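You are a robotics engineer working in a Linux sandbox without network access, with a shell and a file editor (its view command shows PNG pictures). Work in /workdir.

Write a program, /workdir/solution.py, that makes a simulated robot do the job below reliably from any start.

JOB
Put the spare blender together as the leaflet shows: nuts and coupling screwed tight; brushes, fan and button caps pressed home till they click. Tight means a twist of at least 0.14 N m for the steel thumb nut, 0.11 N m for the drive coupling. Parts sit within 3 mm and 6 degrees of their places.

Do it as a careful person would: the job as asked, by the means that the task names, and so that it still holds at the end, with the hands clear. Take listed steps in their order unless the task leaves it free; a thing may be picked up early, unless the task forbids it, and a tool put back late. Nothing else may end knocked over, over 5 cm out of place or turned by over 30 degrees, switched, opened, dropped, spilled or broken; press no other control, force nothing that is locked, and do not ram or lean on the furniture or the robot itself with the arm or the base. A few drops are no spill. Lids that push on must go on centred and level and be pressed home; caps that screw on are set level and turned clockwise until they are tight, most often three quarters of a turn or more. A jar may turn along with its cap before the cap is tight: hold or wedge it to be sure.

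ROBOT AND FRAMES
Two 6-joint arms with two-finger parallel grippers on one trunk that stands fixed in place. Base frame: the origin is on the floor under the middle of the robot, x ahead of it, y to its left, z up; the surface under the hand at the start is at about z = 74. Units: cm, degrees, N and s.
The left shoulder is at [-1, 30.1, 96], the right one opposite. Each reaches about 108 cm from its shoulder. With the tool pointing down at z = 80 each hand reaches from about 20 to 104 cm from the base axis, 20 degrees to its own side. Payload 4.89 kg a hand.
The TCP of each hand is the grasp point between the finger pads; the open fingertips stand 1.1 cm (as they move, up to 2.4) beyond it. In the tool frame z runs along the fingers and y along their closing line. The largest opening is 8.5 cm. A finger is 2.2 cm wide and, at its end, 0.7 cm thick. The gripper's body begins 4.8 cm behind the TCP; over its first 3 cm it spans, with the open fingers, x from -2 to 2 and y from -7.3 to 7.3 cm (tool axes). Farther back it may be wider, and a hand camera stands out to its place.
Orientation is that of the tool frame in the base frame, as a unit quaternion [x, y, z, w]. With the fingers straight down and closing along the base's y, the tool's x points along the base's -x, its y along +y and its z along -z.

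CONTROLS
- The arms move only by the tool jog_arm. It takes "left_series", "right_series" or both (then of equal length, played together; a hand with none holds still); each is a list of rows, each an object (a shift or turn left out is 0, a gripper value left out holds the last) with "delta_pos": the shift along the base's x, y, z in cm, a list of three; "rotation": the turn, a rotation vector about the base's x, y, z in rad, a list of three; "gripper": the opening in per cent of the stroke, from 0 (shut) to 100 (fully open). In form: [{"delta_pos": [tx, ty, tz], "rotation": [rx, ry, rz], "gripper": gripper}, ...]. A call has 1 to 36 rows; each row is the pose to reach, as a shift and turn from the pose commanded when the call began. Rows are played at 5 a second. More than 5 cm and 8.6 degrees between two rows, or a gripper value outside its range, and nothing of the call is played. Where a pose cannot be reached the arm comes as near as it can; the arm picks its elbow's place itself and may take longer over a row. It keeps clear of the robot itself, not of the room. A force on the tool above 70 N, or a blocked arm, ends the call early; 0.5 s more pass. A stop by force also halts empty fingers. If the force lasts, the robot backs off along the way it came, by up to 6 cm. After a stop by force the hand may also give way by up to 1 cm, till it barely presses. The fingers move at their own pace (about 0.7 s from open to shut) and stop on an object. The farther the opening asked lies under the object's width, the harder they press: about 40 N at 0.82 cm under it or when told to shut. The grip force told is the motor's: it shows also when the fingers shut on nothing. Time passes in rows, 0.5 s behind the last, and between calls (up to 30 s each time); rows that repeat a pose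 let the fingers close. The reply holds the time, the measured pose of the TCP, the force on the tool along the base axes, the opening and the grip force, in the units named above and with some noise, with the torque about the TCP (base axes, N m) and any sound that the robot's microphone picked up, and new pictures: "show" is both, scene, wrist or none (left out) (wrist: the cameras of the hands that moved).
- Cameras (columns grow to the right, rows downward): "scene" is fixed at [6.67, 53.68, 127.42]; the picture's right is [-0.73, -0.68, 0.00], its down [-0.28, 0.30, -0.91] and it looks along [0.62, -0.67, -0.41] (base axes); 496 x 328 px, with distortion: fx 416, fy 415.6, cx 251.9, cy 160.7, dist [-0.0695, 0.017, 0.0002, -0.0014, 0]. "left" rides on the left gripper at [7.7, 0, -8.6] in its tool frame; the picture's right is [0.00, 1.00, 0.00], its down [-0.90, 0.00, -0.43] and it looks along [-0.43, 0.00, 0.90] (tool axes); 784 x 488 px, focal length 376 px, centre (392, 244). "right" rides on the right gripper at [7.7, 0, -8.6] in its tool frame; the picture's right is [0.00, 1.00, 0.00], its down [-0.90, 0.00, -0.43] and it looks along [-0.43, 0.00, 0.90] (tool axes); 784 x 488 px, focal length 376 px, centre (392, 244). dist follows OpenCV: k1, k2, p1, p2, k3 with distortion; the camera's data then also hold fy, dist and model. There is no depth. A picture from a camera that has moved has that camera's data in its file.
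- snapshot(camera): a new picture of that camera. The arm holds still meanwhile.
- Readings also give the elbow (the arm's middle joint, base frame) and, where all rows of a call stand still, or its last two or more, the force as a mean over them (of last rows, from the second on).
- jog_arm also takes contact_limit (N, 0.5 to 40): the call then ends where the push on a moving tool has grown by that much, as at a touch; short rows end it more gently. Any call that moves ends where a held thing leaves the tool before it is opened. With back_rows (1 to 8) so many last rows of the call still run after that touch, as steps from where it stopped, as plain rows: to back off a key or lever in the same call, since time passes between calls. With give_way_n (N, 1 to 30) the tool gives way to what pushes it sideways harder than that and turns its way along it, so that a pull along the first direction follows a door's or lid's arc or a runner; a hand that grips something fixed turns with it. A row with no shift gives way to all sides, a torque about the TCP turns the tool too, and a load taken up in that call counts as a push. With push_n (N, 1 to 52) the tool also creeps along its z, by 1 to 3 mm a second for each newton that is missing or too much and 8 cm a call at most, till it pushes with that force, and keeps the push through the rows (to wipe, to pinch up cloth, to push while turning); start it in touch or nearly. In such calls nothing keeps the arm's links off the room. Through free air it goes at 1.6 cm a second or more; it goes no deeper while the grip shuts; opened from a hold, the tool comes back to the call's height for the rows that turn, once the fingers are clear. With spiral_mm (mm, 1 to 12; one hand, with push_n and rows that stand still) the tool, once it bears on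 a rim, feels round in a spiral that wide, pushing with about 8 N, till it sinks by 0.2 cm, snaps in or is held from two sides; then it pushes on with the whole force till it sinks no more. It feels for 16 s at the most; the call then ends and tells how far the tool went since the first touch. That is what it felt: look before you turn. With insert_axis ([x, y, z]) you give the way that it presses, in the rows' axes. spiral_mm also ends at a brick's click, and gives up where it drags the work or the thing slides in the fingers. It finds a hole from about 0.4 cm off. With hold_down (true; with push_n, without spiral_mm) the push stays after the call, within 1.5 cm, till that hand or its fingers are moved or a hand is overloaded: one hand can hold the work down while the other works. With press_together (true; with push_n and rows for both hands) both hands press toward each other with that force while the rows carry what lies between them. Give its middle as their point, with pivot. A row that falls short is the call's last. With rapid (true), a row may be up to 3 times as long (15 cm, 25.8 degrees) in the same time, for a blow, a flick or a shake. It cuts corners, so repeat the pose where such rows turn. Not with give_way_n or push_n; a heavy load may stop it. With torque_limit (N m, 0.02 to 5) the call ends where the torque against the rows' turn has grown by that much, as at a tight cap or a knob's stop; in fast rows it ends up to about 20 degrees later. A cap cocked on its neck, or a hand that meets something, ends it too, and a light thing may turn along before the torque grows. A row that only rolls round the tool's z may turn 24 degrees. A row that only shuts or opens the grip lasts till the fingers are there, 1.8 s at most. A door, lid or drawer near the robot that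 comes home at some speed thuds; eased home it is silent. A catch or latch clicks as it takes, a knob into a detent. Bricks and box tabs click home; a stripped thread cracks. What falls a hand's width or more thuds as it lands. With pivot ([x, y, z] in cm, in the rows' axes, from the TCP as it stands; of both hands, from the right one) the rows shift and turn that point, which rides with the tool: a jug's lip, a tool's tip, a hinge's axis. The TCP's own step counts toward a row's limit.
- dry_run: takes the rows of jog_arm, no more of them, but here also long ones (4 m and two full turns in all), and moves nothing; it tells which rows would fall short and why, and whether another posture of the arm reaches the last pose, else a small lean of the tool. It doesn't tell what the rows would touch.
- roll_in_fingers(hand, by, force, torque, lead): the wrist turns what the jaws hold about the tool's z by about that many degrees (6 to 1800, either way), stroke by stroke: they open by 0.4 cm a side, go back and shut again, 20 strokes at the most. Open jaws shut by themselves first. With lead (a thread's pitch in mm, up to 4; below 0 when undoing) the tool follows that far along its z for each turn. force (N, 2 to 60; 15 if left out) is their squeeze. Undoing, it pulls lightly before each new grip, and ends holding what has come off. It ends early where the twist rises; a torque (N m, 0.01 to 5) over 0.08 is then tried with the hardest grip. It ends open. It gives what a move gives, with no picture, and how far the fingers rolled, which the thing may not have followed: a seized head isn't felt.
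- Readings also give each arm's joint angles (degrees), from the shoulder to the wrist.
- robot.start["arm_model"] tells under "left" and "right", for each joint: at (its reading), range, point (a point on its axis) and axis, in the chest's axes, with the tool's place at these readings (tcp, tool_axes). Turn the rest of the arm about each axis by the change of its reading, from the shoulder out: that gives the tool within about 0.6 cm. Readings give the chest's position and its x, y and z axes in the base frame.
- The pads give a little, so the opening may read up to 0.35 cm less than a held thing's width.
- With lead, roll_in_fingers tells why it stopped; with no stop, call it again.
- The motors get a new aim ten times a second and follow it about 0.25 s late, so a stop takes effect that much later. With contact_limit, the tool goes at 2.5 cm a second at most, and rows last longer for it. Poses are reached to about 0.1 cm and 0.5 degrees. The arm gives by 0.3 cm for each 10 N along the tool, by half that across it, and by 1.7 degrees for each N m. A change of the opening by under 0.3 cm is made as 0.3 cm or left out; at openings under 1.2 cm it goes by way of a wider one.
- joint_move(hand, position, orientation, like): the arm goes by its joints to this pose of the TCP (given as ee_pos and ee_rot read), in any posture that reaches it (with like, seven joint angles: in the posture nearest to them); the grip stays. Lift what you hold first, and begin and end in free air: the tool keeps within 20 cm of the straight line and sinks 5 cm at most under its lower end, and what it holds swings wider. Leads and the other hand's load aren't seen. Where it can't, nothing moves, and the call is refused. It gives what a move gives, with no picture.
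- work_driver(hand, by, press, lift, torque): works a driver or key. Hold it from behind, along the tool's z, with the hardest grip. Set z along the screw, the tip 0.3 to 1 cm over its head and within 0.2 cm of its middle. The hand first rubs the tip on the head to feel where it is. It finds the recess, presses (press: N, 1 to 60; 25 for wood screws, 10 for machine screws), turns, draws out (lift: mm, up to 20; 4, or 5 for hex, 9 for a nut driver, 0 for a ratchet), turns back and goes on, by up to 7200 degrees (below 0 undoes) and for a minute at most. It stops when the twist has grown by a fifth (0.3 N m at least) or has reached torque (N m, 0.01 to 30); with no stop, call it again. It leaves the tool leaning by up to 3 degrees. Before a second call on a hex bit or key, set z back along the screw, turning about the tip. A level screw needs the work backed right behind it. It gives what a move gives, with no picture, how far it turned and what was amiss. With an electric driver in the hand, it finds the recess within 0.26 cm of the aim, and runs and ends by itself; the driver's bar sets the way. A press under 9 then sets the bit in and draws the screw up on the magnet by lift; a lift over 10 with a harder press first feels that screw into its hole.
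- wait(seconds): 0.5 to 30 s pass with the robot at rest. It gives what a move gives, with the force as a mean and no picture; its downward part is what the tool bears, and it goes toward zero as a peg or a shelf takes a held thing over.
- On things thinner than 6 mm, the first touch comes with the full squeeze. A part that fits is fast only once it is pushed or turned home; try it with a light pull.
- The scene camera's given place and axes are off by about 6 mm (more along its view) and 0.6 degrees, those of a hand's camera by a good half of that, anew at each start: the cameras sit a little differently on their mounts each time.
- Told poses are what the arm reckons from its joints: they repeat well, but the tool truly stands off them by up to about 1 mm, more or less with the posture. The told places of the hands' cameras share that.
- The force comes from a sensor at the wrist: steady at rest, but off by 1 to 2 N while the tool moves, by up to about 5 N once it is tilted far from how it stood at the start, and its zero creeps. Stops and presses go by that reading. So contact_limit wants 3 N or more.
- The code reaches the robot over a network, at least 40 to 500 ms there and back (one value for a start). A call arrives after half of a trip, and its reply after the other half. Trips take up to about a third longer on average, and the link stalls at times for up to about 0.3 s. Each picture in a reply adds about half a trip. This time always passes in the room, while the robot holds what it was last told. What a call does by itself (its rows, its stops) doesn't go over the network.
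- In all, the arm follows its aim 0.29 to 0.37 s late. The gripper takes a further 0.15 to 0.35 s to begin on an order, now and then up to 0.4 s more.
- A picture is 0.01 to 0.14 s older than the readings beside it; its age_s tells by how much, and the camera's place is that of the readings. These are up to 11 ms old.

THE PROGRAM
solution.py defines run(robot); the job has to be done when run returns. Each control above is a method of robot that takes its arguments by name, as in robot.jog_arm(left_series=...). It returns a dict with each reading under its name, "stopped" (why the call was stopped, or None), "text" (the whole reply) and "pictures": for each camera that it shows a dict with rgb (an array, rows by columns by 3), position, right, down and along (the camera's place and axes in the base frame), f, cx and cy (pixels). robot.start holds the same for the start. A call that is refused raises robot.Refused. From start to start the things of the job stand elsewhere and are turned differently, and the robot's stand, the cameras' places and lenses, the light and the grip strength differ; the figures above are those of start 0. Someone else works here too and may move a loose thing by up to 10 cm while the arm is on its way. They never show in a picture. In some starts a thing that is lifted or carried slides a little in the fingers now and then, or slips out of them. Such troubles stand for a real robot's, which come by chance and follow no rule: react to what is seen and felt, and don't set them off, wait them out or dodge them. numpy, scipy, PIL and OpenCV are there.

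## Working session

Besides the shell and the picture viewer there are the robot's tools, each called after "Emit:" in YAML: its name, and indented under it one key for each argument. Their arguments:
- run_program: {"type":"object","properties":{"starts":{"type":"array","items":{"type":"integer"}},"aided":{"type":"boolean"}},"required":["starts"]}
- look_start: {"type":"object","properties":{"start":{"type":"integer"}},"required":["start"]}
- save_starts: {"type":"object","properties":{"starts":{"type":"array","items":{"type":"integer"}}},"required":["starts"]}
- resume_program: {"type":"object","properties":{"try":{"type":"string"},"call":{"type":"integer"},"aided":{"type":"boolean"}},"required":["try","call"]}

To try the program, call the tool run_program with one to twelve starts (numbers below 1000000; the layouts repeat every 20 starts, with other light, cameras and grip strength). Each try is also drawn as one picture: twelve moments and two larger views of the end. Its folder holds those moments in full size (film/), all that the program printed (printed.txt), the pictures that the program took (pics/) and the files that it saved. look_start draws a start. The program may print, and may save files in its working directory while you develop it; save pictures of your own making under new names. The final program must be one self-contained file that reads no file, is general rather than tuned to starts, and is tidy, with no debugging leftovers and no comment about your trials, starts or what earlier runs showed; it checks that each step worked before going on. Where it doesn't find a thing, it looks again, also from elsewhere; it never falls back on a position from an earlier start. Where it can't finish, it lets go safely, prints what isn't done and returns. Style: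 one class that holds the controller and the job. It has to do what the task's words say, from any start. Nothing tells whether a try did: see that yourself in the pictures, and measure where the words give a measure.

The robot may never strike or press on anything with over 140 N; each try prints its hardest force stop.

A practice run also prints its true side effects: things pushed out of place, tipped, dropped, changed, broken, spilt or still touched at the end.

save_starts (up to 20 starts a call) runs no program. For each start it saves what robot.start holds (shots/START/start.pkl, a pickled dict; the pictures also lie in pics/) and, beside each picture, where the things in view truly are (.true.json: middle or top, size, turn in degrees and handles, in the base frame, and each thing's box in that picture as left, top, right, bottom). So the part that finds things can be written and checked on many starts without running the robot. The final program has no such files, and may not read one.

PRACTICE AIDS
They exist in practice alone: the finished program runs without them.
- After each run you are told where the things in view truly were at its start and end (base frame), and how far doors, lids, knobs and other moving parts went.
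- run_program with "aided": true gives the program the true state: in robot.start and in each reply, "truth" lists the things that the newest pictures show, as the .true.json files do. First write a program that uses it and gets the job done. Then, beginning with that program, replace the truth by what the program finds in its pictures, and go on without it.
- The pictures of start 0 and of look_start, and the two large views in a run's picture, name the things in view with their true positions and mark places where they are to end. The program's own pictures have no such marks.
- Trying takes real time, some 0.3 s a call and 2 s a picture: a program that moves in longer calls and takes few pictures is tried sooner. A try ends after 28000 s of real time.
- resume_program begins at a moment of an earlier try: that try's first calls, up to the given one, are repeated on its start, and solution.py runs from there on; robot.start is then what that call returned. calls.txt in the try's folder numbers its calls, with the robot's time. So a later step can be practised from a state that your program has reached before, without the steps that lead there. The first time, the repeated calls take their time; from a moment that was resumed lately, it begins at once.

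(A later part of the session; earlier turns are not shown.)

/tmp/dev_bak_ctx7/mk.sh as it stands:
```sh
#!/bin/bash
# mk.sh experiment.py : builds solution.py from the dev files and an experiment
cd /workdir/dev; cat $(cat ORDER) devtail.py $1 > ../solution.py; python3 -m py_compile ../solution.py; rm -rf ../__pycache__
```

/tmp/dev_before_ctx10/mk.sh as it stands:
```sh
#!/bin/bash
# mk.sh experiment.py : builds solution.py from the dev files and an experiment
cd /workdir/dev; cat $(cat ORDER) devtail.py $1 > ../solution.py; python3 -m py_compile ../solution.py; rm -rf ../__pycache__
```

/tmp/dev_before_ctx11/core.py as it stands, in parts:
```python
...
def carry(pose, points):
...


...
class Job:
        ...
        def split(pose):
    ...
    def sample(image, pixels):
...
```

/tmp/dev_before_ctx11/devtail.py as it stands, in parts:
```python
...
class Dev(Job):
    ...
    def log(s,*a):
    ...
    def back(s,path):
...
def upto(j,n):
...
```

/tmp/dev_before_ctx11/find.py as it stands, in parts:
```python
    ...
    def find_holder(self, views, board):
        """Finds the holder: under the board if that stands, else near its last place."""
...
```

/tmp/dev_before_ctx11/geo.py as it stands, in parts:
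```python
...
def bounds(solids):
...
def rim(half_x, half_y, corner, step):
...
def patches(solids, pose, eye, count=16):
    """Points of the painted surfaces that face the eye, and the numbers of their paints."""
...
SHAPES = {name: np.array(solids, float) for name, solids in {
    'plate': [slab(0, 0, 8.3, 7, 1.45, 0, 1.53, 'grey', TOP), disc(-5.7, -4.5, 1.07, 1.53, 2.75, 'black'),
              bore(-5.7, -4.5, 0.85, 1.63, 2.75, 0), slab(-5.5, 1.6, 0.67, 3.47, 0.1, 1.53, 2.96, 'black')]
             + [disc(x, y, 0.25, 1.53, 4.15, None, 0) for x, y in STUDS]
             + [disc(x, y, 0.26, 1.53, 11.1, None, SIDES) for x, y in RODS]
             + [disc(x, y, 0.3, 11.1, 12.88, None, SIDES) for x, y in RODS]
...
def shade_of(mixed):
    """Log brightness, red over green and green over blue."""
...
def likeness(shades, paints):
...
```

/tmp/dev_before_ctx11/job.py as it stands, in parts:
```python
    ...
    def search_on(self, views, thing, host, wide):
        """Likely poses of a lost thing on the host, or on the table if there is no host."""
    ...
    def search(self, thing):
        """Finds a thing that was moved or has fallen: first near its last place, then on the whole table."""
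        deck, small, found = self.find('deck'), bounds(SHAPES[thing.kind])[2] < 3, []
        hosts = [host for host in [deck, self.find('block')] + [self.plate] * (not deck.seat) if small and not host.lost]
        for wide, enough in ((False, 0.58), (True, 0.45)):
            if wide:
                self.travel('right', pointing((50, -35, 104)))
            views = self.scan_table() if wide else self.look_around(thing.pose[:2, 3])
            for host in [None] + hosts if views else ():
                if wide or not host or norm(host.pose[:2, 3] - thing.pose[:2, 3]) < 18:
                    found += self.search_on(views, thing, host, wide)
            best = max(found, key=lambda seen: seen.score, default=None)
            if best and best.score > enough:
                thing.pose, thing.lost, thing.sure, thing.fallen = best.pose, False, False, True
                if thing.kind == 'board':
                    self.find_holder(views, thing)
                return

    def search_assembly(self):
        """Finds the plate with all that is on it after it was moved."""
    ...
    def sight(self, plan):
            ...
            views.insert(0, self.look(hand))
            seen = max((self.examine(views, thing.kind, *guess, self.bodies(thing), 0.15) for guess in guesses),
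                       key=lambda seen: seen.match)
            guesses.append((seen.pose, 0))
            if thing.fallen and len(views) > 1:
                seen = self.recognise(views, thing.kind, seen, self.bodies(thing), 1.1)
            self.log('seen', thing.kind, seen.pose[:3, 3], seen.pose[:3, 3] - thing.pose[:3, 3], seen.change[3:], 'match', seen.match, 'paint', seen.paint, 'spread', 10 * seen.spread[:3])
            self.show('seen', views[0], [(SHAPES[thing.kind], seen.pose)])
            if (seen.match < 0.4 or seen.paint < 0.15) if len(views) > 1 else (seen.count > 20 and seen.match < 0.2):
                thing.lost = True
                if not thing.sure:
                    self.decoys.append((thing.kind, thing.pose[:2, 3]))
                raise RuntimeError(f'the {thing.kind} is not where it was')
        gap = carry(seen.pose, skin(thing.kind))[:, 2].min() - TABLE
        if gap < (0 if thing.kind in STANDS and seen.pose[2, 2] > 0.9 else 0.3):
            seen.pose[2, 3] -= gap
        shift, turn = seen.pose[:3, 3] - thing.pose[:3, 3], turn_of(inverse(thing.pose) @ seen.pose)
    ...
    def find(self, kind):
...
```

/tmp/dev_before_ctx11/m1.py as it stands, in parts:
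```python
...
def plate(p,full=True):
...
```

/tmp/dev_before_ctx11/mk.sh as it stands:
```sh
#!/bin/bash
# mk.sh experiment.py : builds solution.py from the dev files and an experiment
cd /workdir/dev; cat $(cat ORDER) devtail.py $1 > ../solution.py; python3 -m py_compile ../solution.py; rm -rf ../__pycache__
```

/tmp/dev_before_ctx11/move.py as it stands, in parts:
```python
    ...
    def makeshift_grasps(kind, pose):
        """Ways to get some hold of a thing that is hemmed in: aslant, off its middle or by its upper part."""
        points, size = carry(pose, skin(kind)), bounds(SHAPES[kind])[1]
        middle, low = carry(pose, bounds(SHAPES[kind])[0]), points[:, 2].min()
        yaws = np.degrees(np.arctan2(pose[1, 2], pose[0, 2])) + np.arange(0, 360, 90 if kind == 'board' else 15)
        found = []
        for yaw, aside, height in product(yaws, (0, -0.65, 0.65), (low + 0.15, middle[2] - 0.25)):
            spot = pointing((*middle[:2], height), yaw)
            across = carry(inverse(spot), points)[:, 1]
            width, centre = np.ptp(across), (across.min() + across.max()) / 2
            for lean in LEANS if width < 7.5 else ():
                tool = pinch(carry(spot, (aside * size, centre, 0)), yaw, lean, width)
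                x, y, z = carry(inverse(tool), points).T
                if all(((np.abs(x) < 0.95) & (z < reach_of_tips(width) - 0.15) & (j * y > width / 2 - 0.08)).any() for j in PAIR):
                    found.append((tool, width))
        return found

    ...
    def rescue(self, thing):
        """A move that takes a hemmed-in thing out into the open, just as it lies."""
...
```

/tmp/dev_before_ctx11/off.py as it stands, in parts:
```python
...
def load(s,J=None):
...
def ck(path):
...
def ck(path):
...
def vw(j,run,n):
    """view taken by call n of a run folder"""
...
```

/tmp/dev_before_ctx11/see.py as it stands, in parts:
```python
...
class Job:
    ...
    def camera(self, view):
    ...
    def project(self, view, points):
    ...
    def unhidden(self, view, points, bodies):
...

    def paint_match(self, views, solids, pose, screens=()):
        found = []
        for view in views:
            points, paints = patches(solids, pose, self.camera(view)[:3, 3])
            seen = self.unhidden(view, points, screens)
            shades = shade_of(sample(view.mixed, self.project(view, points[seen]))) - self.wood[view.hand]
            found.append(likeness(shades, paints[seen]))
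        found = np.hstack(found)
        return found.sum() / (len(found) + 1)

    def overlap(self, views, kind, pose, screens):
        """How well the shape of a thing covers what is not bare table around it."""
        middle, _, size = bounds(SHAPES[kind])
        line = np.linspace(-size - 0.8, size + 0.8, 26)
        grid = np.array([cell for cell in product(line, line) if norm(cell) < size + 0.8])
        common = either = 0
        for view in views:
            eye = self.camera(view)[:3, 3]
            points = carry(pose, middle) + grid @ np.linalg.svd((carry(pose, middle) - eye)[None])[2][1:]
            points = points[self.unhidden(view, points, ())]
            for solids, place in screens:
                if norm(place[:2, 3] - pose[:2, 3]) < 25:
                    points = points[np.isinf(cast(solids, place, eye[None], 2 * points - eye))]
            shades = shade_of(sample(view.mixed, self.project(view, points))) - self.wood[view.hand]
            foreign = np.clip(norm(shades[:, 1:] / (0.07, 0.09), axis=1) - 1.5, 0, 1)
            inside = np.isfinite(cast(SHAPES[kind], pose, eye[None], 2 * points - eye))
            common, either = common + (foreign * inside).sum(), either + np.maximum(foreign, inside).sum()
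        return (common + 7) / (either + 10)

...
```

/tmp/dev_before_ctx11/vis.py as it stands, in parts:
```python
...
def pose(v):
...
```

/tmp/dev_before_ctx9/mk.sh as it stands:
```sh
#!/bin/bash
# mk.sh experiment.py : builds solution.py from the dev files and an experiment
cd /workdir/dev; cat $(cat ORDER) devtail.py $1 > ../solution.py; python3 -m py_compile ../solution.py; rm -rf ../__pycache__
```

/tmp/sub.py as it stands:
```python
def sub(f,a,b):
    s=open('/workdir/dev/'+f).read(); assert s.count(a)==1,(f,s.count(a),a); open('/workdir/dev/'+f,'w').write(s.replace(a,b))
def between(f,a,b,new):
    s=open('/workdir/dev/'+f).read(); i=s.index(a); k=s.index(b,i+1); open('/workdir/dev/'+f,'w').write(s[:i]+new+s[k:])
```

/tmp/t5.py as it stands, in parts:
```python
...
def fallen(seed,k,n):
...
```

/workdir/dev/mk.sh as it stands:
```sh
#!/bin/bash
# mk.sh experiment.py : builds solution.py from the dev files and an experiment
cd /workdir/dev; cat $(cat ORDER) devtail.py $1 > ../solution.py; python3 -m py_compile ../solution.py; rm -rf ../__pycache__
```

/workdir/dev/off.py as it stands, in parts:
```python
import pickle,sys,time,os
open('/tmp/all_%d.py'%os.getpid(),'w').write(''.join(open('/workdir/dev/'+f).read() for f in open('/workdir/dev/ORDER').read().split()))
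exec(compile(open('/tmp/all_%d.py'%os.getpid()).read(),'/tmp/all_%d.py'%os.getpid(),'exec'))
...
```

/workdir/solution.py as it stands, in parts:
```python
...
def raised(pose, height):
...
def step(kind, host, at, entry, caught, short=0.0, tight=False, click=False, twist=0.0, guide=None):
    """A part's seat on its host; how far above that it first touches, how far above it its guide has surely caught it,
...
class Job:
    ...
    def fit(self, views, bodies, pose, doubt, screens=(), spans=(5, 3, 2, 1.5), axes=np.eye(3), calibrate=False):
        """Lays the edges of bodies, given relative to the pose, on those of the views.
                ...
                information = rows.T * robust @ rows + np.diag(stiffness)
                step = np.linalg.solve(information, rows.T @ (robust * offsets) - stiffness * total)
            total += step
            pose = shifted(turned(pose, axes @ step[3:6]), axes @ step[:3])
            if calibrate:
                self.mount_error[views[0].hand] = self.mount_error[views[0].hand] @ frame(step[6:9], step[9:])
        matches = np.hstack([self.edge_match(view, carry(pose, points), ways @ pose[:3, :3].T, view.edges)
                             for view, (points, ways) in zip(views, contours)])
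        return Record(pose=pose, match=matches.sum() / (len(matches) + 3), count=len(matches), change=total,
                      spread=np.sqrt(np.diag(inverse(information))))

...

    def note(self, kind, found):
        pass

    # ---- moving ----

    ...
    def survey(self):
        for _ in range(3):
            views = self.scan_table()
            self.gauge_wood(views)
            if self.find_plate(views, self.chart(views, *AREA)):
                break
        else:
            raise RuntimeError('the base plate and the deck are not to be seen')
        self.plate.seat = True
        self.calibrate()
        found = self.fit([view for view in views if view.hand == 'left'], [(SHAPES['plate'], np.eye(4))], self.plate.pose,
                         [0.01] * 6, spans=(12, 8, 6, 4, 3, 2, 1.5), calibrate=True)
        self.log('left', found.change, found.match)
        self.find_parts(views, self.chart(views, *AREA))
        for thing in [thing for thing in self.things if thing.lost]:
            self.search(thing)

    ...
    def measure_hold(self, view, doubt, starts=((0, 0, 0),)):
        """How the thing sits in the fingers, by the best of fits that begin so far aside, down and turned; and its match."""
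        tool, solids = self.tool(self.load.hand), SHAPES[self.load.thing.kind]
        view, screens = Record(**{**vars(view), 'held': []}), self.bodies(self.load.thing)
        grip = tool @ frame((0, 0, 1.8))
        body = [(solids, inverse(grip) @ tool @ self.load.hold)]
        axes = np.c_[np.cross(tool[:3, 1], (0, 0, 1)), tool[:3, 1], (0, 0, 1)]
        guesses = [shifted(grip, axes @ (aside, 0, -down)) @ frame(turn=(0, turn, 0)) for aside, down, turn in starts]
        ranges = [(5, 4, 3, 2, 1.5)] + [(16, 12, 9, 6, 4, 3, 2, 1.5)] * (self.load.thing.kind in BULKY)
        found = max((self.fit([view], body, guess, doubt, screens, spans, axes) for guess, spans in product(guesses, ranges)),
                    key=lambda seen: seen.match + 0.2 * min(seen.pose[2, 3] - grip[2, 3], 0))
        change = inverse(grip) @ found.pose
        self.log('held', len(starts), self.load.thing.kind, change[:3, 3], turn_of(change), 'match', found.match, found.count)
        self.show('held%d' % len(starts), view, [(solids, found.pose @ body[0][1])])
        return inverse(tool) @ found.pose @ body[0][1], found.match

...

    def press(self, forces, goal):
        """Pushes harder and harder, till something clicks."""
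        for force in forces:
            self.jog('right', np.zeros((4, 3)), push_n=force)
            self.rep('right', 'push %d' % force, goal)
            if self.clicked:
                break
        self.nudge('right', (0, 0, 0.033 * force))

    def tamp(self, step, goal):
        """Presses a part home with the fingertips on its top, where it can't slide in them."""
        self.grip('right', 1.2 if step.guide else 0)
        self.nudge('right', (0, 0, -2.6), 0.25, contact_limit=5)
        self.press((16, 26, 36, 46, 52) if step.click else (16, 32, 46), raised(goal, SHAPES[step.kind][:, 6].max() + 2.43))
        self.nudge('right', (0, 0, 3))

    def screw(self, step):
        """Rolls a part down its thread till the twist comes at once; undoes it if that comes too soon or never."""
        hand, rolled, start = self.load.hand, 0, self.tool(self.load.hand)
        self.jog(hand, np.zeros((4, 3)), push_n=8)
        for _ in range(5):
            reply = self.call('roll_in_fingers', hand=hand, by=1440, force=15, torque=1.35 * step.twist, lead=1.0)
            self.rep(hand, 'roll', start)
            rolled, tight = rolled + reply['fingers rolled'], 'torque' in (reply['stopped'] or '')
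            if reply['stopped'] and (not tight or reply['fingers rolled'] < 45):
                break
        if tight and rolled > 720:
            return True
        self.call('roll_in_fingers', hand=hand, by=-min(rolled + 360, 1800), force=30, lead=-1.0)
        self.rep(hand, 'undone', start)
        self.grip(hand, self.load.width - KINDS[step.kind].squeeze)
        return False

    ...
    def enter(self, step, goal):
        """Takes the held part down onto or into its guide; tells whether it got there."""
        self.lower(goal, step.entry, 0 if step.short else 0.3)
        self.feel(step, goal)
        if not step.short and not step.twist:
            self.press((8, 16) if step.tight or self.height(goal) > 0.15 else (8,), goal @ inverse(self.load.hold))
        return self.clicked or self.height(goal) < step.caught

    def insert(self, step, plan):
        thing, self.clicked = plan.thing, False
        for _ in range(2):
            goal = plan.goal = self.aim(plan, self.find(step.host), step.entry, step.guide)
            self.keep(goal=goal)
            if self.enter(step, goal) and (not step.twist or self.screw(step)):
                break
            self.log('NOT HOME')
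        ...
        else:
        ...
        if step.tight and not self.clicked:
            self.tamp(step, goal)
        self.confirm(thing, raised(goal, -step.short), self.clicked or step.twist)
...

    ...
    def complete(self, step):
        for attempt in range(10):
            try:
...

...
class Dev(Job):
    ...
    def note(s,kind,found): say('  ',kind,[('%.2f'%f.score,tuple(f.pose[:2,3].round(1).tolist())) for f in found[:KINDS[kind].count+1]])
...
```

```bash
cd /workdir && cat /tmp/o1.txt /tmp/o2.txt && pgrep -af python | head
```

```text
1 mount r_ +_ r_ +_ r_ r_ +_ +_ +_ +_ +_ r_ +_ r_ r_ r_ +_ r_  216s
5 brush -_ +_ +_ +_ +_ +_ +_ +_ +_ r_ +_ +_ +_ +_ r_ +_ +_ r_  254s
3 mount +_ +_ +_ +_ +_ +_ +_ +_ r_ +_ r_ +_ +_ +_ +_ r_ r_ r_  109s
7 fan +_ +_ +_ +_ +_ +_ +_ +_ +_ +_ +_ +_ +_ +_ +_ +_ +_ +_  7s
14 seal r_ +_ +_ +_ +_ +_ r_ +_ +_ r_ +_ +_ +_ r_ +_ +_ r_ r_  211s
15 coupling +_ r_ +_ +_ +_ +_ +_ +_ r_ r_ +_ r_ r_ r_ +_ +_ +_ +_  212s
```

```bash
cd /workdir
python3 - <<'E'
import glob,re,collections
d=collections.defaultdict(list)
for f in glob.glob('/workdir/runs/03[34]_*/log.txt'):
    for l in open(f):
        m=re.match(r'seen (\w+) .*match (\S+) paint (\S+)',l)
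        if m: d[m[1]].append((float(m[2]),float(m[3])))
for k,v in d.items():
    print(k,len(v),'lowest paint',sorted(v,key=lambda x:x[1])[:5],'lowest match',sorted(v)[:4])
E
python3 - <<'E'
exec(open('/tmp/sub.py').read())
sub('see.py','''    def paint_match(self, views, solids, pose, screens=()):
        found = []
        for view in views:
            points, paints = patches(solids, pose, self.camera(view)[:3, 3])
            seen = self.unhidden(view, points, screens)
            shades = shade_of(sample(view.mixed, self.project(view, points[seen]))) - self.wood[view.hand]
            found.append(likeness(shades, paints[seen]))
''','''    def shades_at(self, view, points):
        return shade_of(sample(view.mixed, self.project(view, points))) - self.wood[view.hand]

    def shadow(self, view, solids, pose):
        """How much darker than elsewhere the table is around a thing."""
        middle, _, size = bounds(solids)
        ring = rim(size + 1, size + 1, size + 1, 0.5)[0]
        shades = self.shades_at(view, carry(pose, middle) + np.c_[ring.real, ring.imag, np.zeros(len(ring))])
        return np.clip(-np.median(np.r_[shades[likeness(shades, 0) > 0.3, 0], 0, 0, 0]), 0, 0.8)

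    def paint_match(self, views, solids, pose, screens):
        found = []
        for view in views:
            points, paints = patches(solids, pose, self.camera(view)[:3, 3])
            seen = self.unhidden(view, points, screens)
            shades, shadow = self.shades_at(view, points[seen]), self.shadow(view, solids, pose)
            found.append(np.maximum(likeness(shades, paints[seen]), likeness(shades + (shadow, 0, 0), paints[seen])))
''')
sub('see.py','''            shades = shade_of(sample(view.mixed, self.project(view, points))) - self.wood[view.hand]
            foreign = np.clip(norm(shades[:, 1:] / (0.07, 0.09), axis=1) - 1.5, 0, 1)
''','''            foreign = np.clip(norm(self.shades_at(view, points)[:, 1:] / (0.07, 0.09), axis=1) - 1.5, 0, 1)
''')
sub('job.py','''                    self.find_holder(views, thing)
                return
''','''                    self.find_holder(views, thing)
                return
        self.decoys = []
''')
sub('job.py',"(seen.match < 0.4 or seen.paint < 0.15) if","(seen.match < 0.4 or seen.match * seen.paint < 0.055) if")
E
python3 - <<'E'
exec(open('/workdir/dev/off.py').read())
Job.log=lambda s,*a: print(*a)
j=ck('034_start69/ck_624.pkl'); seal=j.find('seal'); j.decoys=[]
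vs=[vw(j,'034_start69',n) for n in (622,624)]
print(j.paint_match(vs,SHAPES['seal'],seal.pose,[]))
ns=sorted(int(f.split('_')[-1][:-4]) for f in glob.glob('/workdir/runs/034_start69/v_*.pkl'))
near=[n for n in ns if 624<n<636][:4]; print(near)
j.search_on([vw(j,'034_start69',n) for n in near],seal,None,False)
E
```

```text
mount 143 lowest paint [(0.08, 0.0), (0.45, 0.29), (0.86, 0.34), (0.85, 0.38), (0.85, 0.47)] lowest match [(0.08, 0.0), (0.45, 0.29), (0.63, 0.65), (0.71, 0.61)]
motor 32 lowest paint [(0.72, 0.54), (0.71, 0.55), (0.7, 0.56), (0.73, 0.56), (0.74, 0.58)] lowest match [(0.67, 0.59), (0.67, 0.64), (0.69, 0.59), (0.69, 0.61)]
brush 145 lowest paint [(-0.0, 0.0), (0.17, 0.01), (0.02, 0.03), (0.67, 0.36), (0.67, 0.39)] lowest match [(-0.0, 0.0), (0.02, 0.03), (0.17, 0.01), (0.53, 0.65)]
fan 28 lowest paint [(0.57, 0.53), (0.58, 0.55), (0.56, 0.6), (0.61, 0.63), (0.64, 0.63)] lowest match [(0.53, 0.66), (0.56, 0.6), (0.57, 0.53), (0.57, 0.66)]
capacitor 30 lowest paint [(0.83, 0.38), (0.86, 0.41), (0.82, 0.44), (0.76, 0.47), (0.78, 0.48)] lowest match [(0.76, 0.47), (0.77, 0.51), (0.78, 0.48), (0.79, 0.5)]
board 28 lowest paint [(0.68, 0.43), (0.6, 0.48), (0.78, 0.56), (0.8, 0.57), (0.83, 0.62)] lowest match [(0.6, 0.48), (0.68, 0.43), (0.75, 0.71), (0.76, 0.72)]
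housing 28 lowest paint [(0.84, 0.48), (0.87, 0.48), (0.88, 0.5), (0.86, 0.51), (0.85, 0.52)] lowest match [(0.82, 0.56), (0.83, 0.69), (0.83, 0.69), (0.84, 0.48)]
deck 56 lowest paint [(0.86, 0.43), (0.83, 0.46), (0.86, 0.48), (0.87, 0.49), (0.85, 0.49)] lowest match [(0.79, 0.74), (0.81, 0.66), (0.81, 0.71), (0.81, 0.72)]
nut 74 lowest paint [(0.57, 0.37), (0.65, 0.38), (0.6, 0.41), (0.7, 0.45), (0.62, 0.46)] lowest match [(0.57, 0.37), (0.6, 0.41), (0.6, 0.56), (0.6, 0.6)]
seal 34 lowest paint [(0.79, 0.08), (0.81, 0.09), (0.8, 0.24), (0.86, 0.29), (0.8, 0.31)] lowest match [(0.79, 0.08), (0.8, 0.24), (0.8, 0.31), (0.81, 0.09)]
coupling 42 lowest paint [(0.62, 0.43), (0.64, 0.48), (0.67, 0.49), (0.61, 0.49), (0.71, 0.51)] lowest match [(0.61, 0.49), (0.62, 0.43), (0.62, 0.52), (0.63, 0.62)]
green 40 lowest paint [(0.68, 0.49), (0.68, 0.52), (0.72, 0.57), (0.72, 0.6), (0.74, 0.64)] lowest match [(0.68, 0.49), (0.68, 0.52), (0.7, 0.65), (0.72, 0.57)]
blue 45 lowest paint [(0.02, 0.0), (0.85, 0.52), (0.79, 0.52), (0.77, 0.53), (0.78, 0.53)] lowest match [(0.02, 0.0), (0.76, 0.63), (0.77, 0.53), (0.78, 0.53)]
yellow 34 lowest paint [(0.72, 0.44), (0.74, 0.45), (0.73, 0.54), (0.79, 0.54), (0.77, 0.55)] lowest match [(0.72, 0.44), (0.72, 0.57), (0.73, 0.54), (0.74, 0.45)]
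red 44 lowest paint [(0.77, 0.54), (0.78, 0.54), (0.82, 0.57), (0.84, 0.58), (0.85, 0.6)] lowest match [(0.74, 0.68), (0.75, 0.69), (0.75, 0.74), (0.76, 0.66)]
0.7019205376527203
[626, 628, 630, 632]
stances seal [(0.88, 0.74, 0.67, 1, 89)]
stances seal [(0.4, 0.23, 0.62, 1, -28)]
search seal False None [(0.88, array([ 86.  , -22.61,  74.44]), 1), (0.4, array([98.29, -8.  , 74.44]), 1)]
```

```bash
cd /workdir && python3 - <<'E'
exec(open('/tmp/sub.py').read())
sub('move.py',"product(yaws, (0, -0.65, 0.65), (low + 0.15, middle[2] - 0.25))","product(yaws, np.linspace(-1.2, 1.2, 7), (low + 0.15, middle[2] - 0.25))")
E
cat > /tmp/t6.py <<'E'
__name__='x'
exec(open('/tmp/t5.py').read())
j=ck('034_start70/ck_273.pkl'); t=[t for t in j.things if t.kind=='brush'][1]; t.lost=False
cases=[(j,t),fallen(1,5,0)[:2]]
for j,t in cases:
    t0=time.time(); g=j.makeshift_grasps('brush',t.pose); print(len(g),time.time()-t0, t.pose[:3,3]-j.plate.pose[:3,3],t.pose[:3,2])
    res=[]
    for tool,w in g:
        arm,gaps=j.gaps('right',tool,w+.6,t)
        if arm: res.append((round(gaps.min(),2),round(w,2),tool[:3,2],tool[:3,1],gaps.argmin()))
    for r in sorted(res,key=lambda r:-r[0])[:4]: print(r)
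    t0=time.time(); p=j.rescue(t); print(p and (p.hand,p.strain,p.goal[:3,3]),time.time()-t0)
E
timeout 300 python3 /tmp/t6.py
```

```text
780 0.136763334274292 [-3.16  7.45  0.76] [0.89 0.46 0.  ]
(np.float64(0.08), np.float64(2.93), array([ 0.06, -0.25, -0.97]), array([0.98, 0.22, 0.  ]), np.int64(4))
(np.float64(0.07), np.float64(2.89), array([-0.01, -0.26, -0.97]), array([ 1.  , -0.04,  0.  ]), np.int64(4))
(np.float64(-0.14), np.float64(2.89), array([-0.03, -0.71, -0.71]), array([-1.  ,  0.04,  0.  ]), np.int64(4))
(np.float64(-0.14), np.float64(2.89), array([-0.03, -0.71, -0.71]), array([ 1.  , -0.04,  0.  ]), np.int64(4))
('right', np.float64(8.877994277502973), array([ 49.69, -14.32,  74.86])) 5.378697156906128
780 0.13495182991027832 [2.33 7.73 0.68] [-1.    0.04  0.  ]
(np.float64(0.22), np.float64(2.78), array([-0.01, -0.26, -0.97]), array([ 1.  , -0.04,  0.  ]), np.int64(4))
(np.float64(0.22), np.float64(2.78), array([-0.01, -0.26, -0.97]), array([-1.  ,  0.04,  0.  ]), np.int64(4))
(np.float64(0.09), np.float64(2.78), array([-0.01, -0.26, -0.97]), array([ 1.  , -0.04,  0.  ]), np.int64(4))
(np.float64(0.09), np.float64(2.78), array([-0.01, -0.26, -0.97]), array([-1.  ,  0.04,  0.  ]), np.int64(4))
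('right', np.float64(6.39268398569761), array([ 44.06, -19.26,  74.86])) 5.858906269073486
```

```bash
cd /workdir && cat dev/x7.py; sed -n 270,276p runs/034_start70/calls.txt | cut -c1-150; cat > dev/x7.py <<'E'
CK='034_start70/ck_273.pkl'; UPTO=6
def run(robot):
    j=Dev(robot); j.back(CK); upto(j,UPTO)
E
dev/mk.sh x7.py
```

```text
def run(robot):
    S=int(os.getcwd().split('start')[-1].split('_')[0]) if 'start' in os.getcwd() else 0
    j=Dev(robot); j.back(CK); upto(j,UPTO)
CK='023_start40/ck_380.pkl'; UPTO=10
270 459.7 s jog_arm
271 459.9 s snapshot
272 462.6 s jog_arm
273 462.7 s snapshot
274 495.2 s jog_arm
275 495.3 s snapshot
276 498.2 s jog_arm
```

Emit:
resume_program:
  try: "034_start70"
  call: 273
  aided: true

```text
start 70: the program ran to its end; ended at 698 s after 98 calls; force stops 0; side effects: none; picture: runs/035_start70/film.png
truly, at the start (base frame, cm): rubber mount middle [53.5, -5.1, 74.7], turned 26.0 degrees; rubber mount middle [70.9, 0.0, 74.7], turned 125.0 degrees; rubber mount middle [53.2, 16.9, 74.7], turned -155.0 degrees; rubber mount middle [51.1, 10.4, 74.7], turned -179.0 degrees; blender motor middle [78.8, -32.1, 79.1], turned 145.0 degrees; circuit board middle [78.5, -16.7, 77.0], turned -83.0 degrees; capacitor middle [42.6, 0.2, 75.6], turned 91.0 degrees; blender housing middle [72.3, 16.2, 78.6], turned -91.0 degrees; blender deck middle [83.3, -47.8, 75.1], turned -94.0 degrees; shaft seal middle [60.1, 9.8, 74.4], turned 149.0 degrees; carbon brush middle [80.5, -7.4, 74.7], turned -141.0 degrees; carbon brush middle [51.1, -16.6, 74.7], turned -71.0 degrees; cooling fan middle [68.1, -32.6, 74.7], turned -159.0 degrees; steel thumb nut middle [41.0, -44.2, 75.0], turned -84.0 degrees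; steel thumb nut middle [66.2, -42.3, 75.0], turned 83.0 degrees; drive coupling middle [54.7, -35.2, 75.0], turned 176.0 degrees
truly, at the end (base frame, cm): rubber mount middle [63.5, -19.7, 76.3], turned 83.0 degrees; rubber mount middle [68.9, -14.3, 76.3], turned 91.0 degrees; rubber mount middle [68.9, -19.7, 76.3], turned 157.0 degrees; rubber mount middle [63.5, -14.3, 76.3], turned -79.0 degrees; blender motor middle [66.2, -17.0, 82.1], turned -89.0 degrees; circuit board middle [78.5, -16.7, 77.0], turned -83.0 degrees; capacitor middle [42.6, 0.2, 75.6], turned 91.0 degrees; blender housing middle [72.3, 16.2, 78.6], turned -91.0 degrees; blender deck middle [83.3, -47.8, 75.1], turned -94.0 degrees; shaft seal middle [60.1, 9.8, 74.4], turned 149.0 degrees; carbon brush middle [80.5, -7.4, 74.7], turned -141.0 degrees; carbon brush middle [66.1, -13.6, 80.7], turned -19.0 degrees; cooling fan middle [68.1, -32.6, 74.7], turned -159.0 degrees; steel thumb nut middle [41.0, -44.2, 75.0], turned -84.0 degrees; steel thumb nut middle [66.2, -42.3, 75.0], turned 83.0 degrees; drive coupling middle [54.7, -35.2, 75.0], turned 176.0 degrees
done
```

```bash
cd /workdir && grep -vE "^(held|stances|   TRUTH)" runs/035_start70/log.txt | cut -c1-170 | head -50; grep -nE "self\.(log|show|rep|keep|note)\(" dev/geo.py dev/see.py dev/find.py dev/move.py dev/job.py | cut -c1-110; awk 'length>130{print FILENAME": "FNR": "length}' dev/geo.py dev/see.py dev/find.py dev/move.py dev/job.py
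```

```text
== checkpoint 273 t 462.7 cpu 1
#### step 5 brush
== checkpoint 273 t 462.7 cpu 1
search brush False None [(0.62, array([62.14, -8.82, 74.72]), 0), (0.5, array([62.17, -8.96, 74.72]), 0), (0.62, array([62.14, -8.83, 74.72]), 0)]
search brush False block [(0.12, array([62.74,  2.56, 76.63]), 0), (0.14, array([64.49, -3.28, 76.65]), 0), (0.13, array([64.27, -3.67, 76.61]), 0)]
search brush False plate [(0.41, array([ 57.94, -17.65,  76.19]), 0), (0.56, array([ 58.51, -13.21,  76.13]), 0), (0.41, array([ 58.88, -12.74,  76.94]), -1)]
plan brush right 8.17 RESCUE [ 49.68 -14.33  74.86] tool z [-0.01 -0.26 -0.97] x [-0.96  0.05 -0.26] #281 t 474
seen brush [60.77 -9.43 74.81] [-0.04  0.08  0.09] [-0.    0.   -3.53] match 0.53 paint 0.65 spread [0.6  0.58 1.13]
seen brush [60.84 -9.48 74.68] [ 0.03  0.02 -0.04] [-0.   0.  -8.7] match 0.58 paint 0.62 spread [0.1  0.2  0.29]
   grip #300 p [ 0.01 -0.02  0.01] F [ 0.3 -0.5 -0.1] T [0.08, 0.07, 0.0] w 0.36 g 0.0
   LOST #300 p [62.3  -8.03 76.71] F [ 0.3 -0.5 -0.1] T [0.08, 0.07, 0.0] w 0.36 g 0.0
!!!! the brush is not in the fingers #300 t 533
!!!! no hand can get at the brush #302 t 536
== checkpoint 302 t 536.1 cpu 62
search brush False None [(0.64, array([59.17, -4.48, 74.73]), 0), (0.47, array([60.59, -4.19, 74.69]), 0), (0.64, array([59.17, -4.48, 74.72]), 0)]
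search brush False block [(0.13, array([63.09,  2.39, 76.63]), 0), (0.16, array([64.05,  2.92, 76.53]), 0), (0.17, array([64.2 , -1.81, 76.45]), 0)]
search brush False plate [(0.43, array([ 57.94, -17.66,  76.18]), 0), (0.34, array([ 58.44, -20.36,  76.25]), 0), (0.53, array([ 58.38, -13.21,  76.11]), 0)]
plan brush right 23.78 relay [63.59 -2.89 75.22] tool z [-0.69 -0.13 -0.71] x [-0.69  0.14 -0.71] #310 t 573
seen brush [57.8  -4.69 74.78] [0.09 0.07 0.05] [ 0.   -0.   -4.44] match 0.54 paint 0.54 spread [0.13 0.3  1.43]
seen brush [57.8  -4.73 74.67] [ 0.09  0.04 -0.05] [ 0.   -0.01 -5.36] match 0.59 paint 0.63 spread [0.1  0.09 0.63]
   grip #323 p [-0.01 -0.02  0.01] F [ 1.9 -1.7  0. ] T [0.17, 0.22, -0.2] w 1.4 g 38.2
   lifted #325 p [-0.04  0.02  2.48] F [ 2.  -1.7 -1.4] T [0.17, 0.31, -0.23] w 1.4 g 37.6
group [0.16 0.21 0.02] [-0.01 -0.06  1.88] match 0.82 152
host block [ 0.02  0.    0.01 -0.02 -0.31 -0.11] match 0.82 152 spread [0.33 0.09 0.16]
   down #331 p [ 0.01 -0.02  0.04] F [-0.3 -0.1  0.8] T [0.02, 0.1, 0.07] w 1.4 g 37.9
plan brush right 10.56 direct [ 66.15 -13.63  79.24] tool z [ 0.  0. -1.] x [-0.31  0.95 -0.  ] #333 t 630
seen brush [63.8  -2.61 74.41] [-0.03  0.06  0.04] [ 0.01 -0.   -0.  ] match 0.75 paint 0.65 spread [0.16 0.61 1.31]
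seen brush [63.8  -2.63 74.43] [-0.03  0.04  0.06] [ 0.01 -0.01 -0.  ] match 0.77 paint 0.68 spread [0.12 0.13 0.34]
   grip #346 p [-0.   -0.02 -0.01] F [0.7 0.1 0.4] T [-0.02, 0.11, -0.01] w 1.4 g 37.5
   lifted #348 p [0.01 0.   2.52] F [ 0.6  0.5 -0.6] T [-0.08, 0.11, 0.0] w 1.4 g 37.5
group [-0.05  0.02  0.01] [  -0.06   -0.1  -179.72] match 0.68 659
host motor [-0.02  0.06  0.03  0.07  0.05  0.25] match 0.67 253 spread [0.12 0.21 0.35]
== checkpoint 350 t 662.8 cpu 85
   #352 jog_arm stopped in row 7: touch
   down #352 p [ 0.04 -0.04  1.32] F [ 1.4 -0.2  0.2] T [-0.04, 0.07, 0.0] w 1.4 g 37.1
   #353 jog_arm stopped in row 4: touch
   down #353 p [0.07 0.01 1.32] F [ 1.6 -0.2  0.4] T [-0.04, 0.04, 0.0] w 1.4 g 37.7
   push 0 #354 p [0.03 0.   1.  ] F [ 3.4 -1.   1.8] T [-0.05, -0.03, 0.01] w 1.4 g 37.6
   push 0 #355 p [ 0.02 -0.01  0.84] F [3.3 0.8 5.1] T [-0.02, -0.02, 0.02] w 1.4 g 37.1
   push 8 #356 p [ 0.03 -0.02  0.65] F [3.4 1.  6.1] T [-0.01, 0.0, 0.02] w 1.4 g 36.9
   push 16 #357 p [0.04 0.01 0.41] F [ 1.2  0.6 14.3] T [-0.11, 0.09, -0.01] w 1.4 g 37.3
   #362 jog_arm stopped in row 11: touch
   push 16 #363 p [-0.17  0.46  0.24] F [-0.8 -1.8 14.6] T [-0.15, 0.08, -0.03] w 0.0 g 29.4
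   #364 jog_arm heard: snap
   push 26 #364 p [-0.16  0.45 -0.  ] F [-2.7 -0.9 25.2] T [-0.13, 0.19, -0.03] w 0.0 g 28.8
placed brush [-0.02 -0.06 -0.  ] [-0.93 -0.55  0.  ] match [0.75 0.75 0.39] 80 paint 0.68
dev/find.py:53:        self.log('stances', kind, [(round(float(o.score), 2), round(float(o.match), 2), round(f
dev/find.py:148:            self.note(kind, found)
dev/move.py:138:                self.log('NOTE via', limit, faults)
dev/job.py:35:        self.log('calib', found.pose[:3, 3], turn_of(found.pose), found.change, found.match, len
dev/job.py:50:        self.log('left', found.change, found.match)
dev/job.py:82:        self.log('search', kind, wide, host and host.kind, [(round(float(f.score), 2), carry(f.p
dev/job.py:112:        self.log('search assembly', [(f.score, f.pose[:3, 3]) for f in found])
dev/job.py:150:            self.log('seen', thing.kind, seen.pose[:3, 3], seen.pose[:3, 3] - thing.pose[:3, 3]
dev/job.py:151:            self.show('seen', views[0], [(SHAPES[thing.kind], seen.pose)])
dev/job.py:182:        self.rep(hand, 'grip', tool)
dev/job.py:224:        self.rep(load.hand, 'lifted', start)
dev/job.py:238:            self.rep(self.load.hand, 'LOST')
dev/job.py:253:        self.log('held', len(starts), self.load.thing.kind, change[:3, 3], turn_of(change), 'ma
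dev/job.py:254:        self.show('held%d' % len(starts), view, [(solids, found.pose @ body[0][1])])
dev/job.py:273:            self.log('SLID' if norm(carry(slide, (0, 0, 1.8)) - (0, 0, 1.8)) > 0.15 or norm(tur
dev/job.py:291:        self.log('group', found.pose[:3, 3] - host.pose[:3, 3], turn_of(found.pose), 'match', f
dev/job.py:296:        self.log('host', host.kind, found.change, 'match', found.match, found.count, 'spread', 
dev/job.py:298:        self.show('host', views[0], [(SHAPES[thing.kind], thing.pose) for thing in group])
dev/job.py:316:            self.log('tip', found.pose[:3, 3] - tip[:3, 3], 'match', found.match, found.count)
dev/job.py:317:            self.show('tip', views[0], [(SHAPES[guide], found.pose)])
dev/job.py:339:            self.rep(self.load.hand, 'down', goal @ inverse(self.load.hold))
dev/job.py:352:        self.rep(self.load.hand, 'spiral')
dev/job.py:360:            self.rep('right', 'push 0', goal @ inverse(self.load.hold))
dev/job.py:368:            self.rep('right', 'push %d' % force, goal)
dev/job.py:386:            self.rep(hand, 'roll', start)
dev/job.py:393:        self.rep(hand, 'undone', start)
dev/job.py:441:            self.log('plan', step.kind, plan.hand, plan.strain, 'direct' if plan.goals is goals
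dev/job.py:464:        self.log('placed', thing.kind, seen.pose[:3, 3] - seat[:3, 3], seen.change[3:], 'match'
dev/job.py:466:        self.show('placed', views[0], [(SHAPES[thing.kind], seen.pose)])
dev/job.py:467:        self.show('placed2', views[1], [(SHAPES[thing.kind], seen.pose)])
dev/job.py:488:            self.keep(goal=goal)
dev/job.py:491:            self.log('NOT HOME')
dev/job.py:528:                self.log('!!!!', trouble)
dev/see.py: 259: 132
dev/see.py: 262: 135
dev/see.py: 308: 132
dev/find.py: 53: 264
dev/move.py: 81: 137
dev/move.py: 136: 135
dev/move.py: 185: 134
dev/move.py: 228: 144
dev/move.py: 266: 133
dev/job.py: 82: 170
dev/job.py: 150: 187
dev/job.py: 152: 131
dev/job.py: 273: 191
dev/job.py: 286: 143
dev/job.py: 287: 141
dev/job.py: 295: 140
dev/job.py: 441: 159
dev/job.py: 464: 143
```

```bash
cd /workdir && mkdir -p final && cat > dev/strip.py <<'E'
import re
src=''.join(open('/workdir/dev/'+f).read() for f in open('/workdir/dev/ORDER').read().split())
src=src.replace("self.log('!!!!', trouble)","print(f'Mishap with the {step.kind}: {trouble}.')")
out=[]; depth=0
for l in src.split('\n'):
    if depth or re.match(r'\s*self\.(log|show|rep|keep|note)\(',l):
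        depth+=l.count('(')-l.count(')'); continue
    out.append(l)
s='\n'.join(out)
def sub(a,b):
    global s
    assert s.count(a)==1,(s.count(a),a); s=s.replace(a,b)
sub("\n    def note(self, kind, found):\n        pass\n","")
sub("        change = inverse(grip) @ found.pose\n","")
sub("def press(self, forces, goal):","def press(self, forces):")
sub("def tamp(self, step, goal):","def tamp(self, step):")
sub("self.tamp(step, goal)","self.tamp(step)")
sub("else (16, 32, 46), raised(goal, SHAPES[step.kind][:, 6].max() + 2.43))","else (16, 32, 46))")
sub("else (8,), goal @ inverse(self.load.hold))","else (8,))")
sub("hand, rolled, start = self.load.hand, 0, self.tool(self.load.hand)","hand, rolled = self.load.hand, 0")
sub("for attempt in range(10):","for _ in range(10):")
sub("""        found = self.fit([view for view in views if view.hand == 'left'], [(SHAPES['plate'], np.eye(4))], self.plate.pose,
                         [0.01] * 6,""","""        self.fit([view for view in views if view.hand == 'left'], [(SHAPES['plate'], np.eye(4))], self.plate.pose,
                 [0.01] * 6,""")
sub("""match=matches.sum() / (len(matches) + 3), count=len(matches), change=total,
                      spread=np.sqrt(np.diag(inverse(information))))""","match=matches.sum() / (len(matches) + 3), count=len(matches))")
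s='''"""Puts the spare blender together.

The hand cameras find the parts by laying the edges of simple solid models on their pictures. Each part is then
taken, carried over its seat, felt into it, pressed or screwed home and checked. Units: cm, degrees, N and s.
"""
'''+s.rstrip('\n')+'\n\n\ndef run(robot):\n    Job(robot).run()\n'
open('/workdir/final/solution.py','w').write(s)
E
python3 dev/strip.py && python3 -m py_compile final/solution.py; rm -rf final/__pycache__; grep -nE "\.spread|\.change|self\.(log|show|rep|keep|note)\b|truth" final/solution.py; awk 'length>124{print FNR": "$0}' final/solution.py; python3 -m pyflakes final/solution.py 2>&1 | head; wc final/solution.py
```

```text
258:     middles, halves = np.c_[solids[:, :2], solids[:, 5:7].mean(1)], np.c_[solids[:, 2:4], np.ptp(solids[:, 5:7], axis=1) / 2]
282:     balls = [(elbow + side, 6.0), ((elbow + 2 * end) / 3, 6.0), ((elbow + 6 * end) / 7, 6.0), (end, 6.1), (end + 6 * side, 4.3),
357:     return Record(count=count, period=period, width=width, low=low, holds=holds, squeeze=squeeze, tilts=tilts, offsets=offsets)
610:             plane = np.array([[0, CELL / 2, low[0] - CELL / 4], [CELL / 2, 0, low[1] - CELL / 4], [0, 0, floor + level], [0, 0, 1]])
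613:                 mixed, clear = (cv2.warpPerspective(image, lens @ inverse(self.camera(view))[:3] @ plane, (2 * shape[1], 2 * shape[0]),
659:             found.append((best[cell], frame((chart.x[cell], chart.y[cell], chart.floor), (0, 0, turns[cell])) @ stance(kind, tilt)))
709:         options = [seen] + [self.examine(views, kind, pose, 1.2, screens, 0.1) for pose in self.other_stances(kind, seen.pose)]
740:         return all(distance(solids, carry(inverse(place), middle)) > -0.1 and norm(carry(place, bounds(solids)[0]) - middle) > 0.8
745:             shades = shade_of(np.vstack([view.mixed[::4, ::4][view.clear[::4, ::4] > 0] for view in views if view.hand == hand]))
772:         return ((x < self.leaflet) | (np.abs(y - self.middle) > 22)) & (x > self.front) & (y > self.wall) & (y < self.border)
779:         return self.on_table(chart) & (sample(self.vacant, np.dstack([chart.y - AREA[0][1], chart.x - AREA[0][0]]) / CELL) > 0)
797:         guess = frame((*board.pose[:2, 3], TABLE), (0, 0, turn_of(board.pose)[2])) if standing or not known else known[0].pose
799:         seen = self.examine(self.best_views(views, 'holder', guess, screens), 'holder', guess, 0.7 if standing else 2, screens)
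813:         self.vacant = cv2.dilate(((chart.bare > 0.2) | (self.room_on(chart) < 2)).astype(np.uint8), np.ones((3, 3), np.uint8))
895:         gaps = [min((y - radius - self.wall).min(), (norm(mine[..., :3] - other[:, :3], axis=2) - mine[..., 3] - other[:, 3]).min() - 6),
910:                 gaps.append(distance(shape[shape[:, 8] == 0], local[norm(local - middle, axis=1) < size + 2]).min(initial=9))
918:         if not arm or not 14 < arm.bend < 150 or abs(arm.skew) > 60 or abs(arm.roll) > 168 or gaps[0] < 0.5 or gaps.min() < 0.08:
933:             least = max(0, TABLE + 14 - pose[2, 3]) if not load and posture(hand, raised(pose, TABLE + 17 - pose[2, 3])) else 0
950:                 stops = [shifted(pose, (min(0, limit - pose[0, 3]), max(0, self.wall + 22 - pose[1, 3]), 0)) for pose in (start, goal)]
951:                 way, faults = min((way, faults), self.overpass(hand, [start, *stops, goal], width), key=lambda pair: pair[1])
998:                 found.append((pinch(carry(pose, (0, 0, neck)) - (0, 0, across - 0.13), heading + half, lean, spec.width), spec.width))
1000:                     found.append((pinch(carry(pose, middle) - (0, 0, across - 0.15), heading + half + 90, lean, height), height))
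1017:                 if all(((np.abs(x) < 0.95) & (z < reach_of_tips(width) - 0.15) & (j * y > width / 2 - 0.08)).any() for j in PAIR):
1035:         grasps, slack = (self.grasps(thing.kind, pose, leans), 1.4) if leans else (self.makeshift_grasps(thing.kind, pose), 0.6)
1041:                 barred = sum(3 * (tool[:3, 1] @ old[:3, 1]) ** 4 + 8 * np.exp(-norm(turn_of(inverse(old) @ tool)) / 25) for old in thing.barred)
1079:                 yield [frame((*spot, TABLE + 1.4 * (tilt == 270)), (0, 0, heading)) @ stance(thing.kind, tilt) @ yaw for yaw in yaws]
1096:             return self.plan(board, board.pose, goals, (0,), ['right']) or self.plan(board, board.pose, goals, LEANS, ['right'])
1208:         floor, middle = (host.pose[2, 3] + SHAPES[host.kind][0, 6], host.pose[:2, 3]) if host else (TABLE, thing.pose[:2, 3])
1282:             if (seen.match < 0.4 or seen.match * seen.paint < 0.055) if len(views) > 1 else (seen.count > 20 and seen.match < 0.2):
1321:         self.load.hold = self.measure_hold(view, (0.06, 0.1, 0.02, 1, 0.3, 2) if broad else (0.06, 0.05, 0.01, 0.1, 0.1, 0.1))[0]
1362:         return self.state[hand + '_grip_force'] > 4 and abs(self.width(hand) - self.load.width) < min(0.45, 0.6 * self.load.width)
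1369:         """How the thing sits in the fingers, by the best of fits that begin so far aside, down and turned; and its match."""
1377:         found = max((self.fit([view], body, guess, doubt, screens, spans, axes) for guess, spans in product(guesses, ranges)),
1387:         """Takes into account how the thing has slid in the fingers since it was gripped; tells whether it still sits well."""
1409:         fullest = max(views, key=lambda view: len(self.contour(view, [(solids, host.pose @ offset) for solids, offset in bodies], screens)[0]))
1410:         found = self.fit(views, bodies, self.sweep(fullest, bodies, host.pose, 0.6, screens=screens), (0.5, 0.5, 0.15, 0.1, 0.1, 3), screens)
1417:         found = self.fit(views, [(SHAPES[host.kind], np.eye(4))], host.pose, (0.15, 0.15, 0.05, 0.3, 0.3, 3), screens, (7, 5, 4, 3, 2, 1.5))
1540:             for thing in [thing for thing in self.things if thing.lost and thing.kind in (step.kind, STANDS.get(step.kind))]:
1570:         body, turn = [(SHAPES[thing.kind], frame(turn=turn_of(stance(thing.kind, 0))))], 2 if KINDS[thing.kind].period else 0.01
1571:         fits = [self.fit(views, body, raised(seat, lift), (0.15, 0.15, 0.4, 1, 1, turn), self.bodies(thing), (6, 4, 3, 2, 1.5))
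python3.13: No module named pyflakes
 1663 11283 91885 final/solution.py
```

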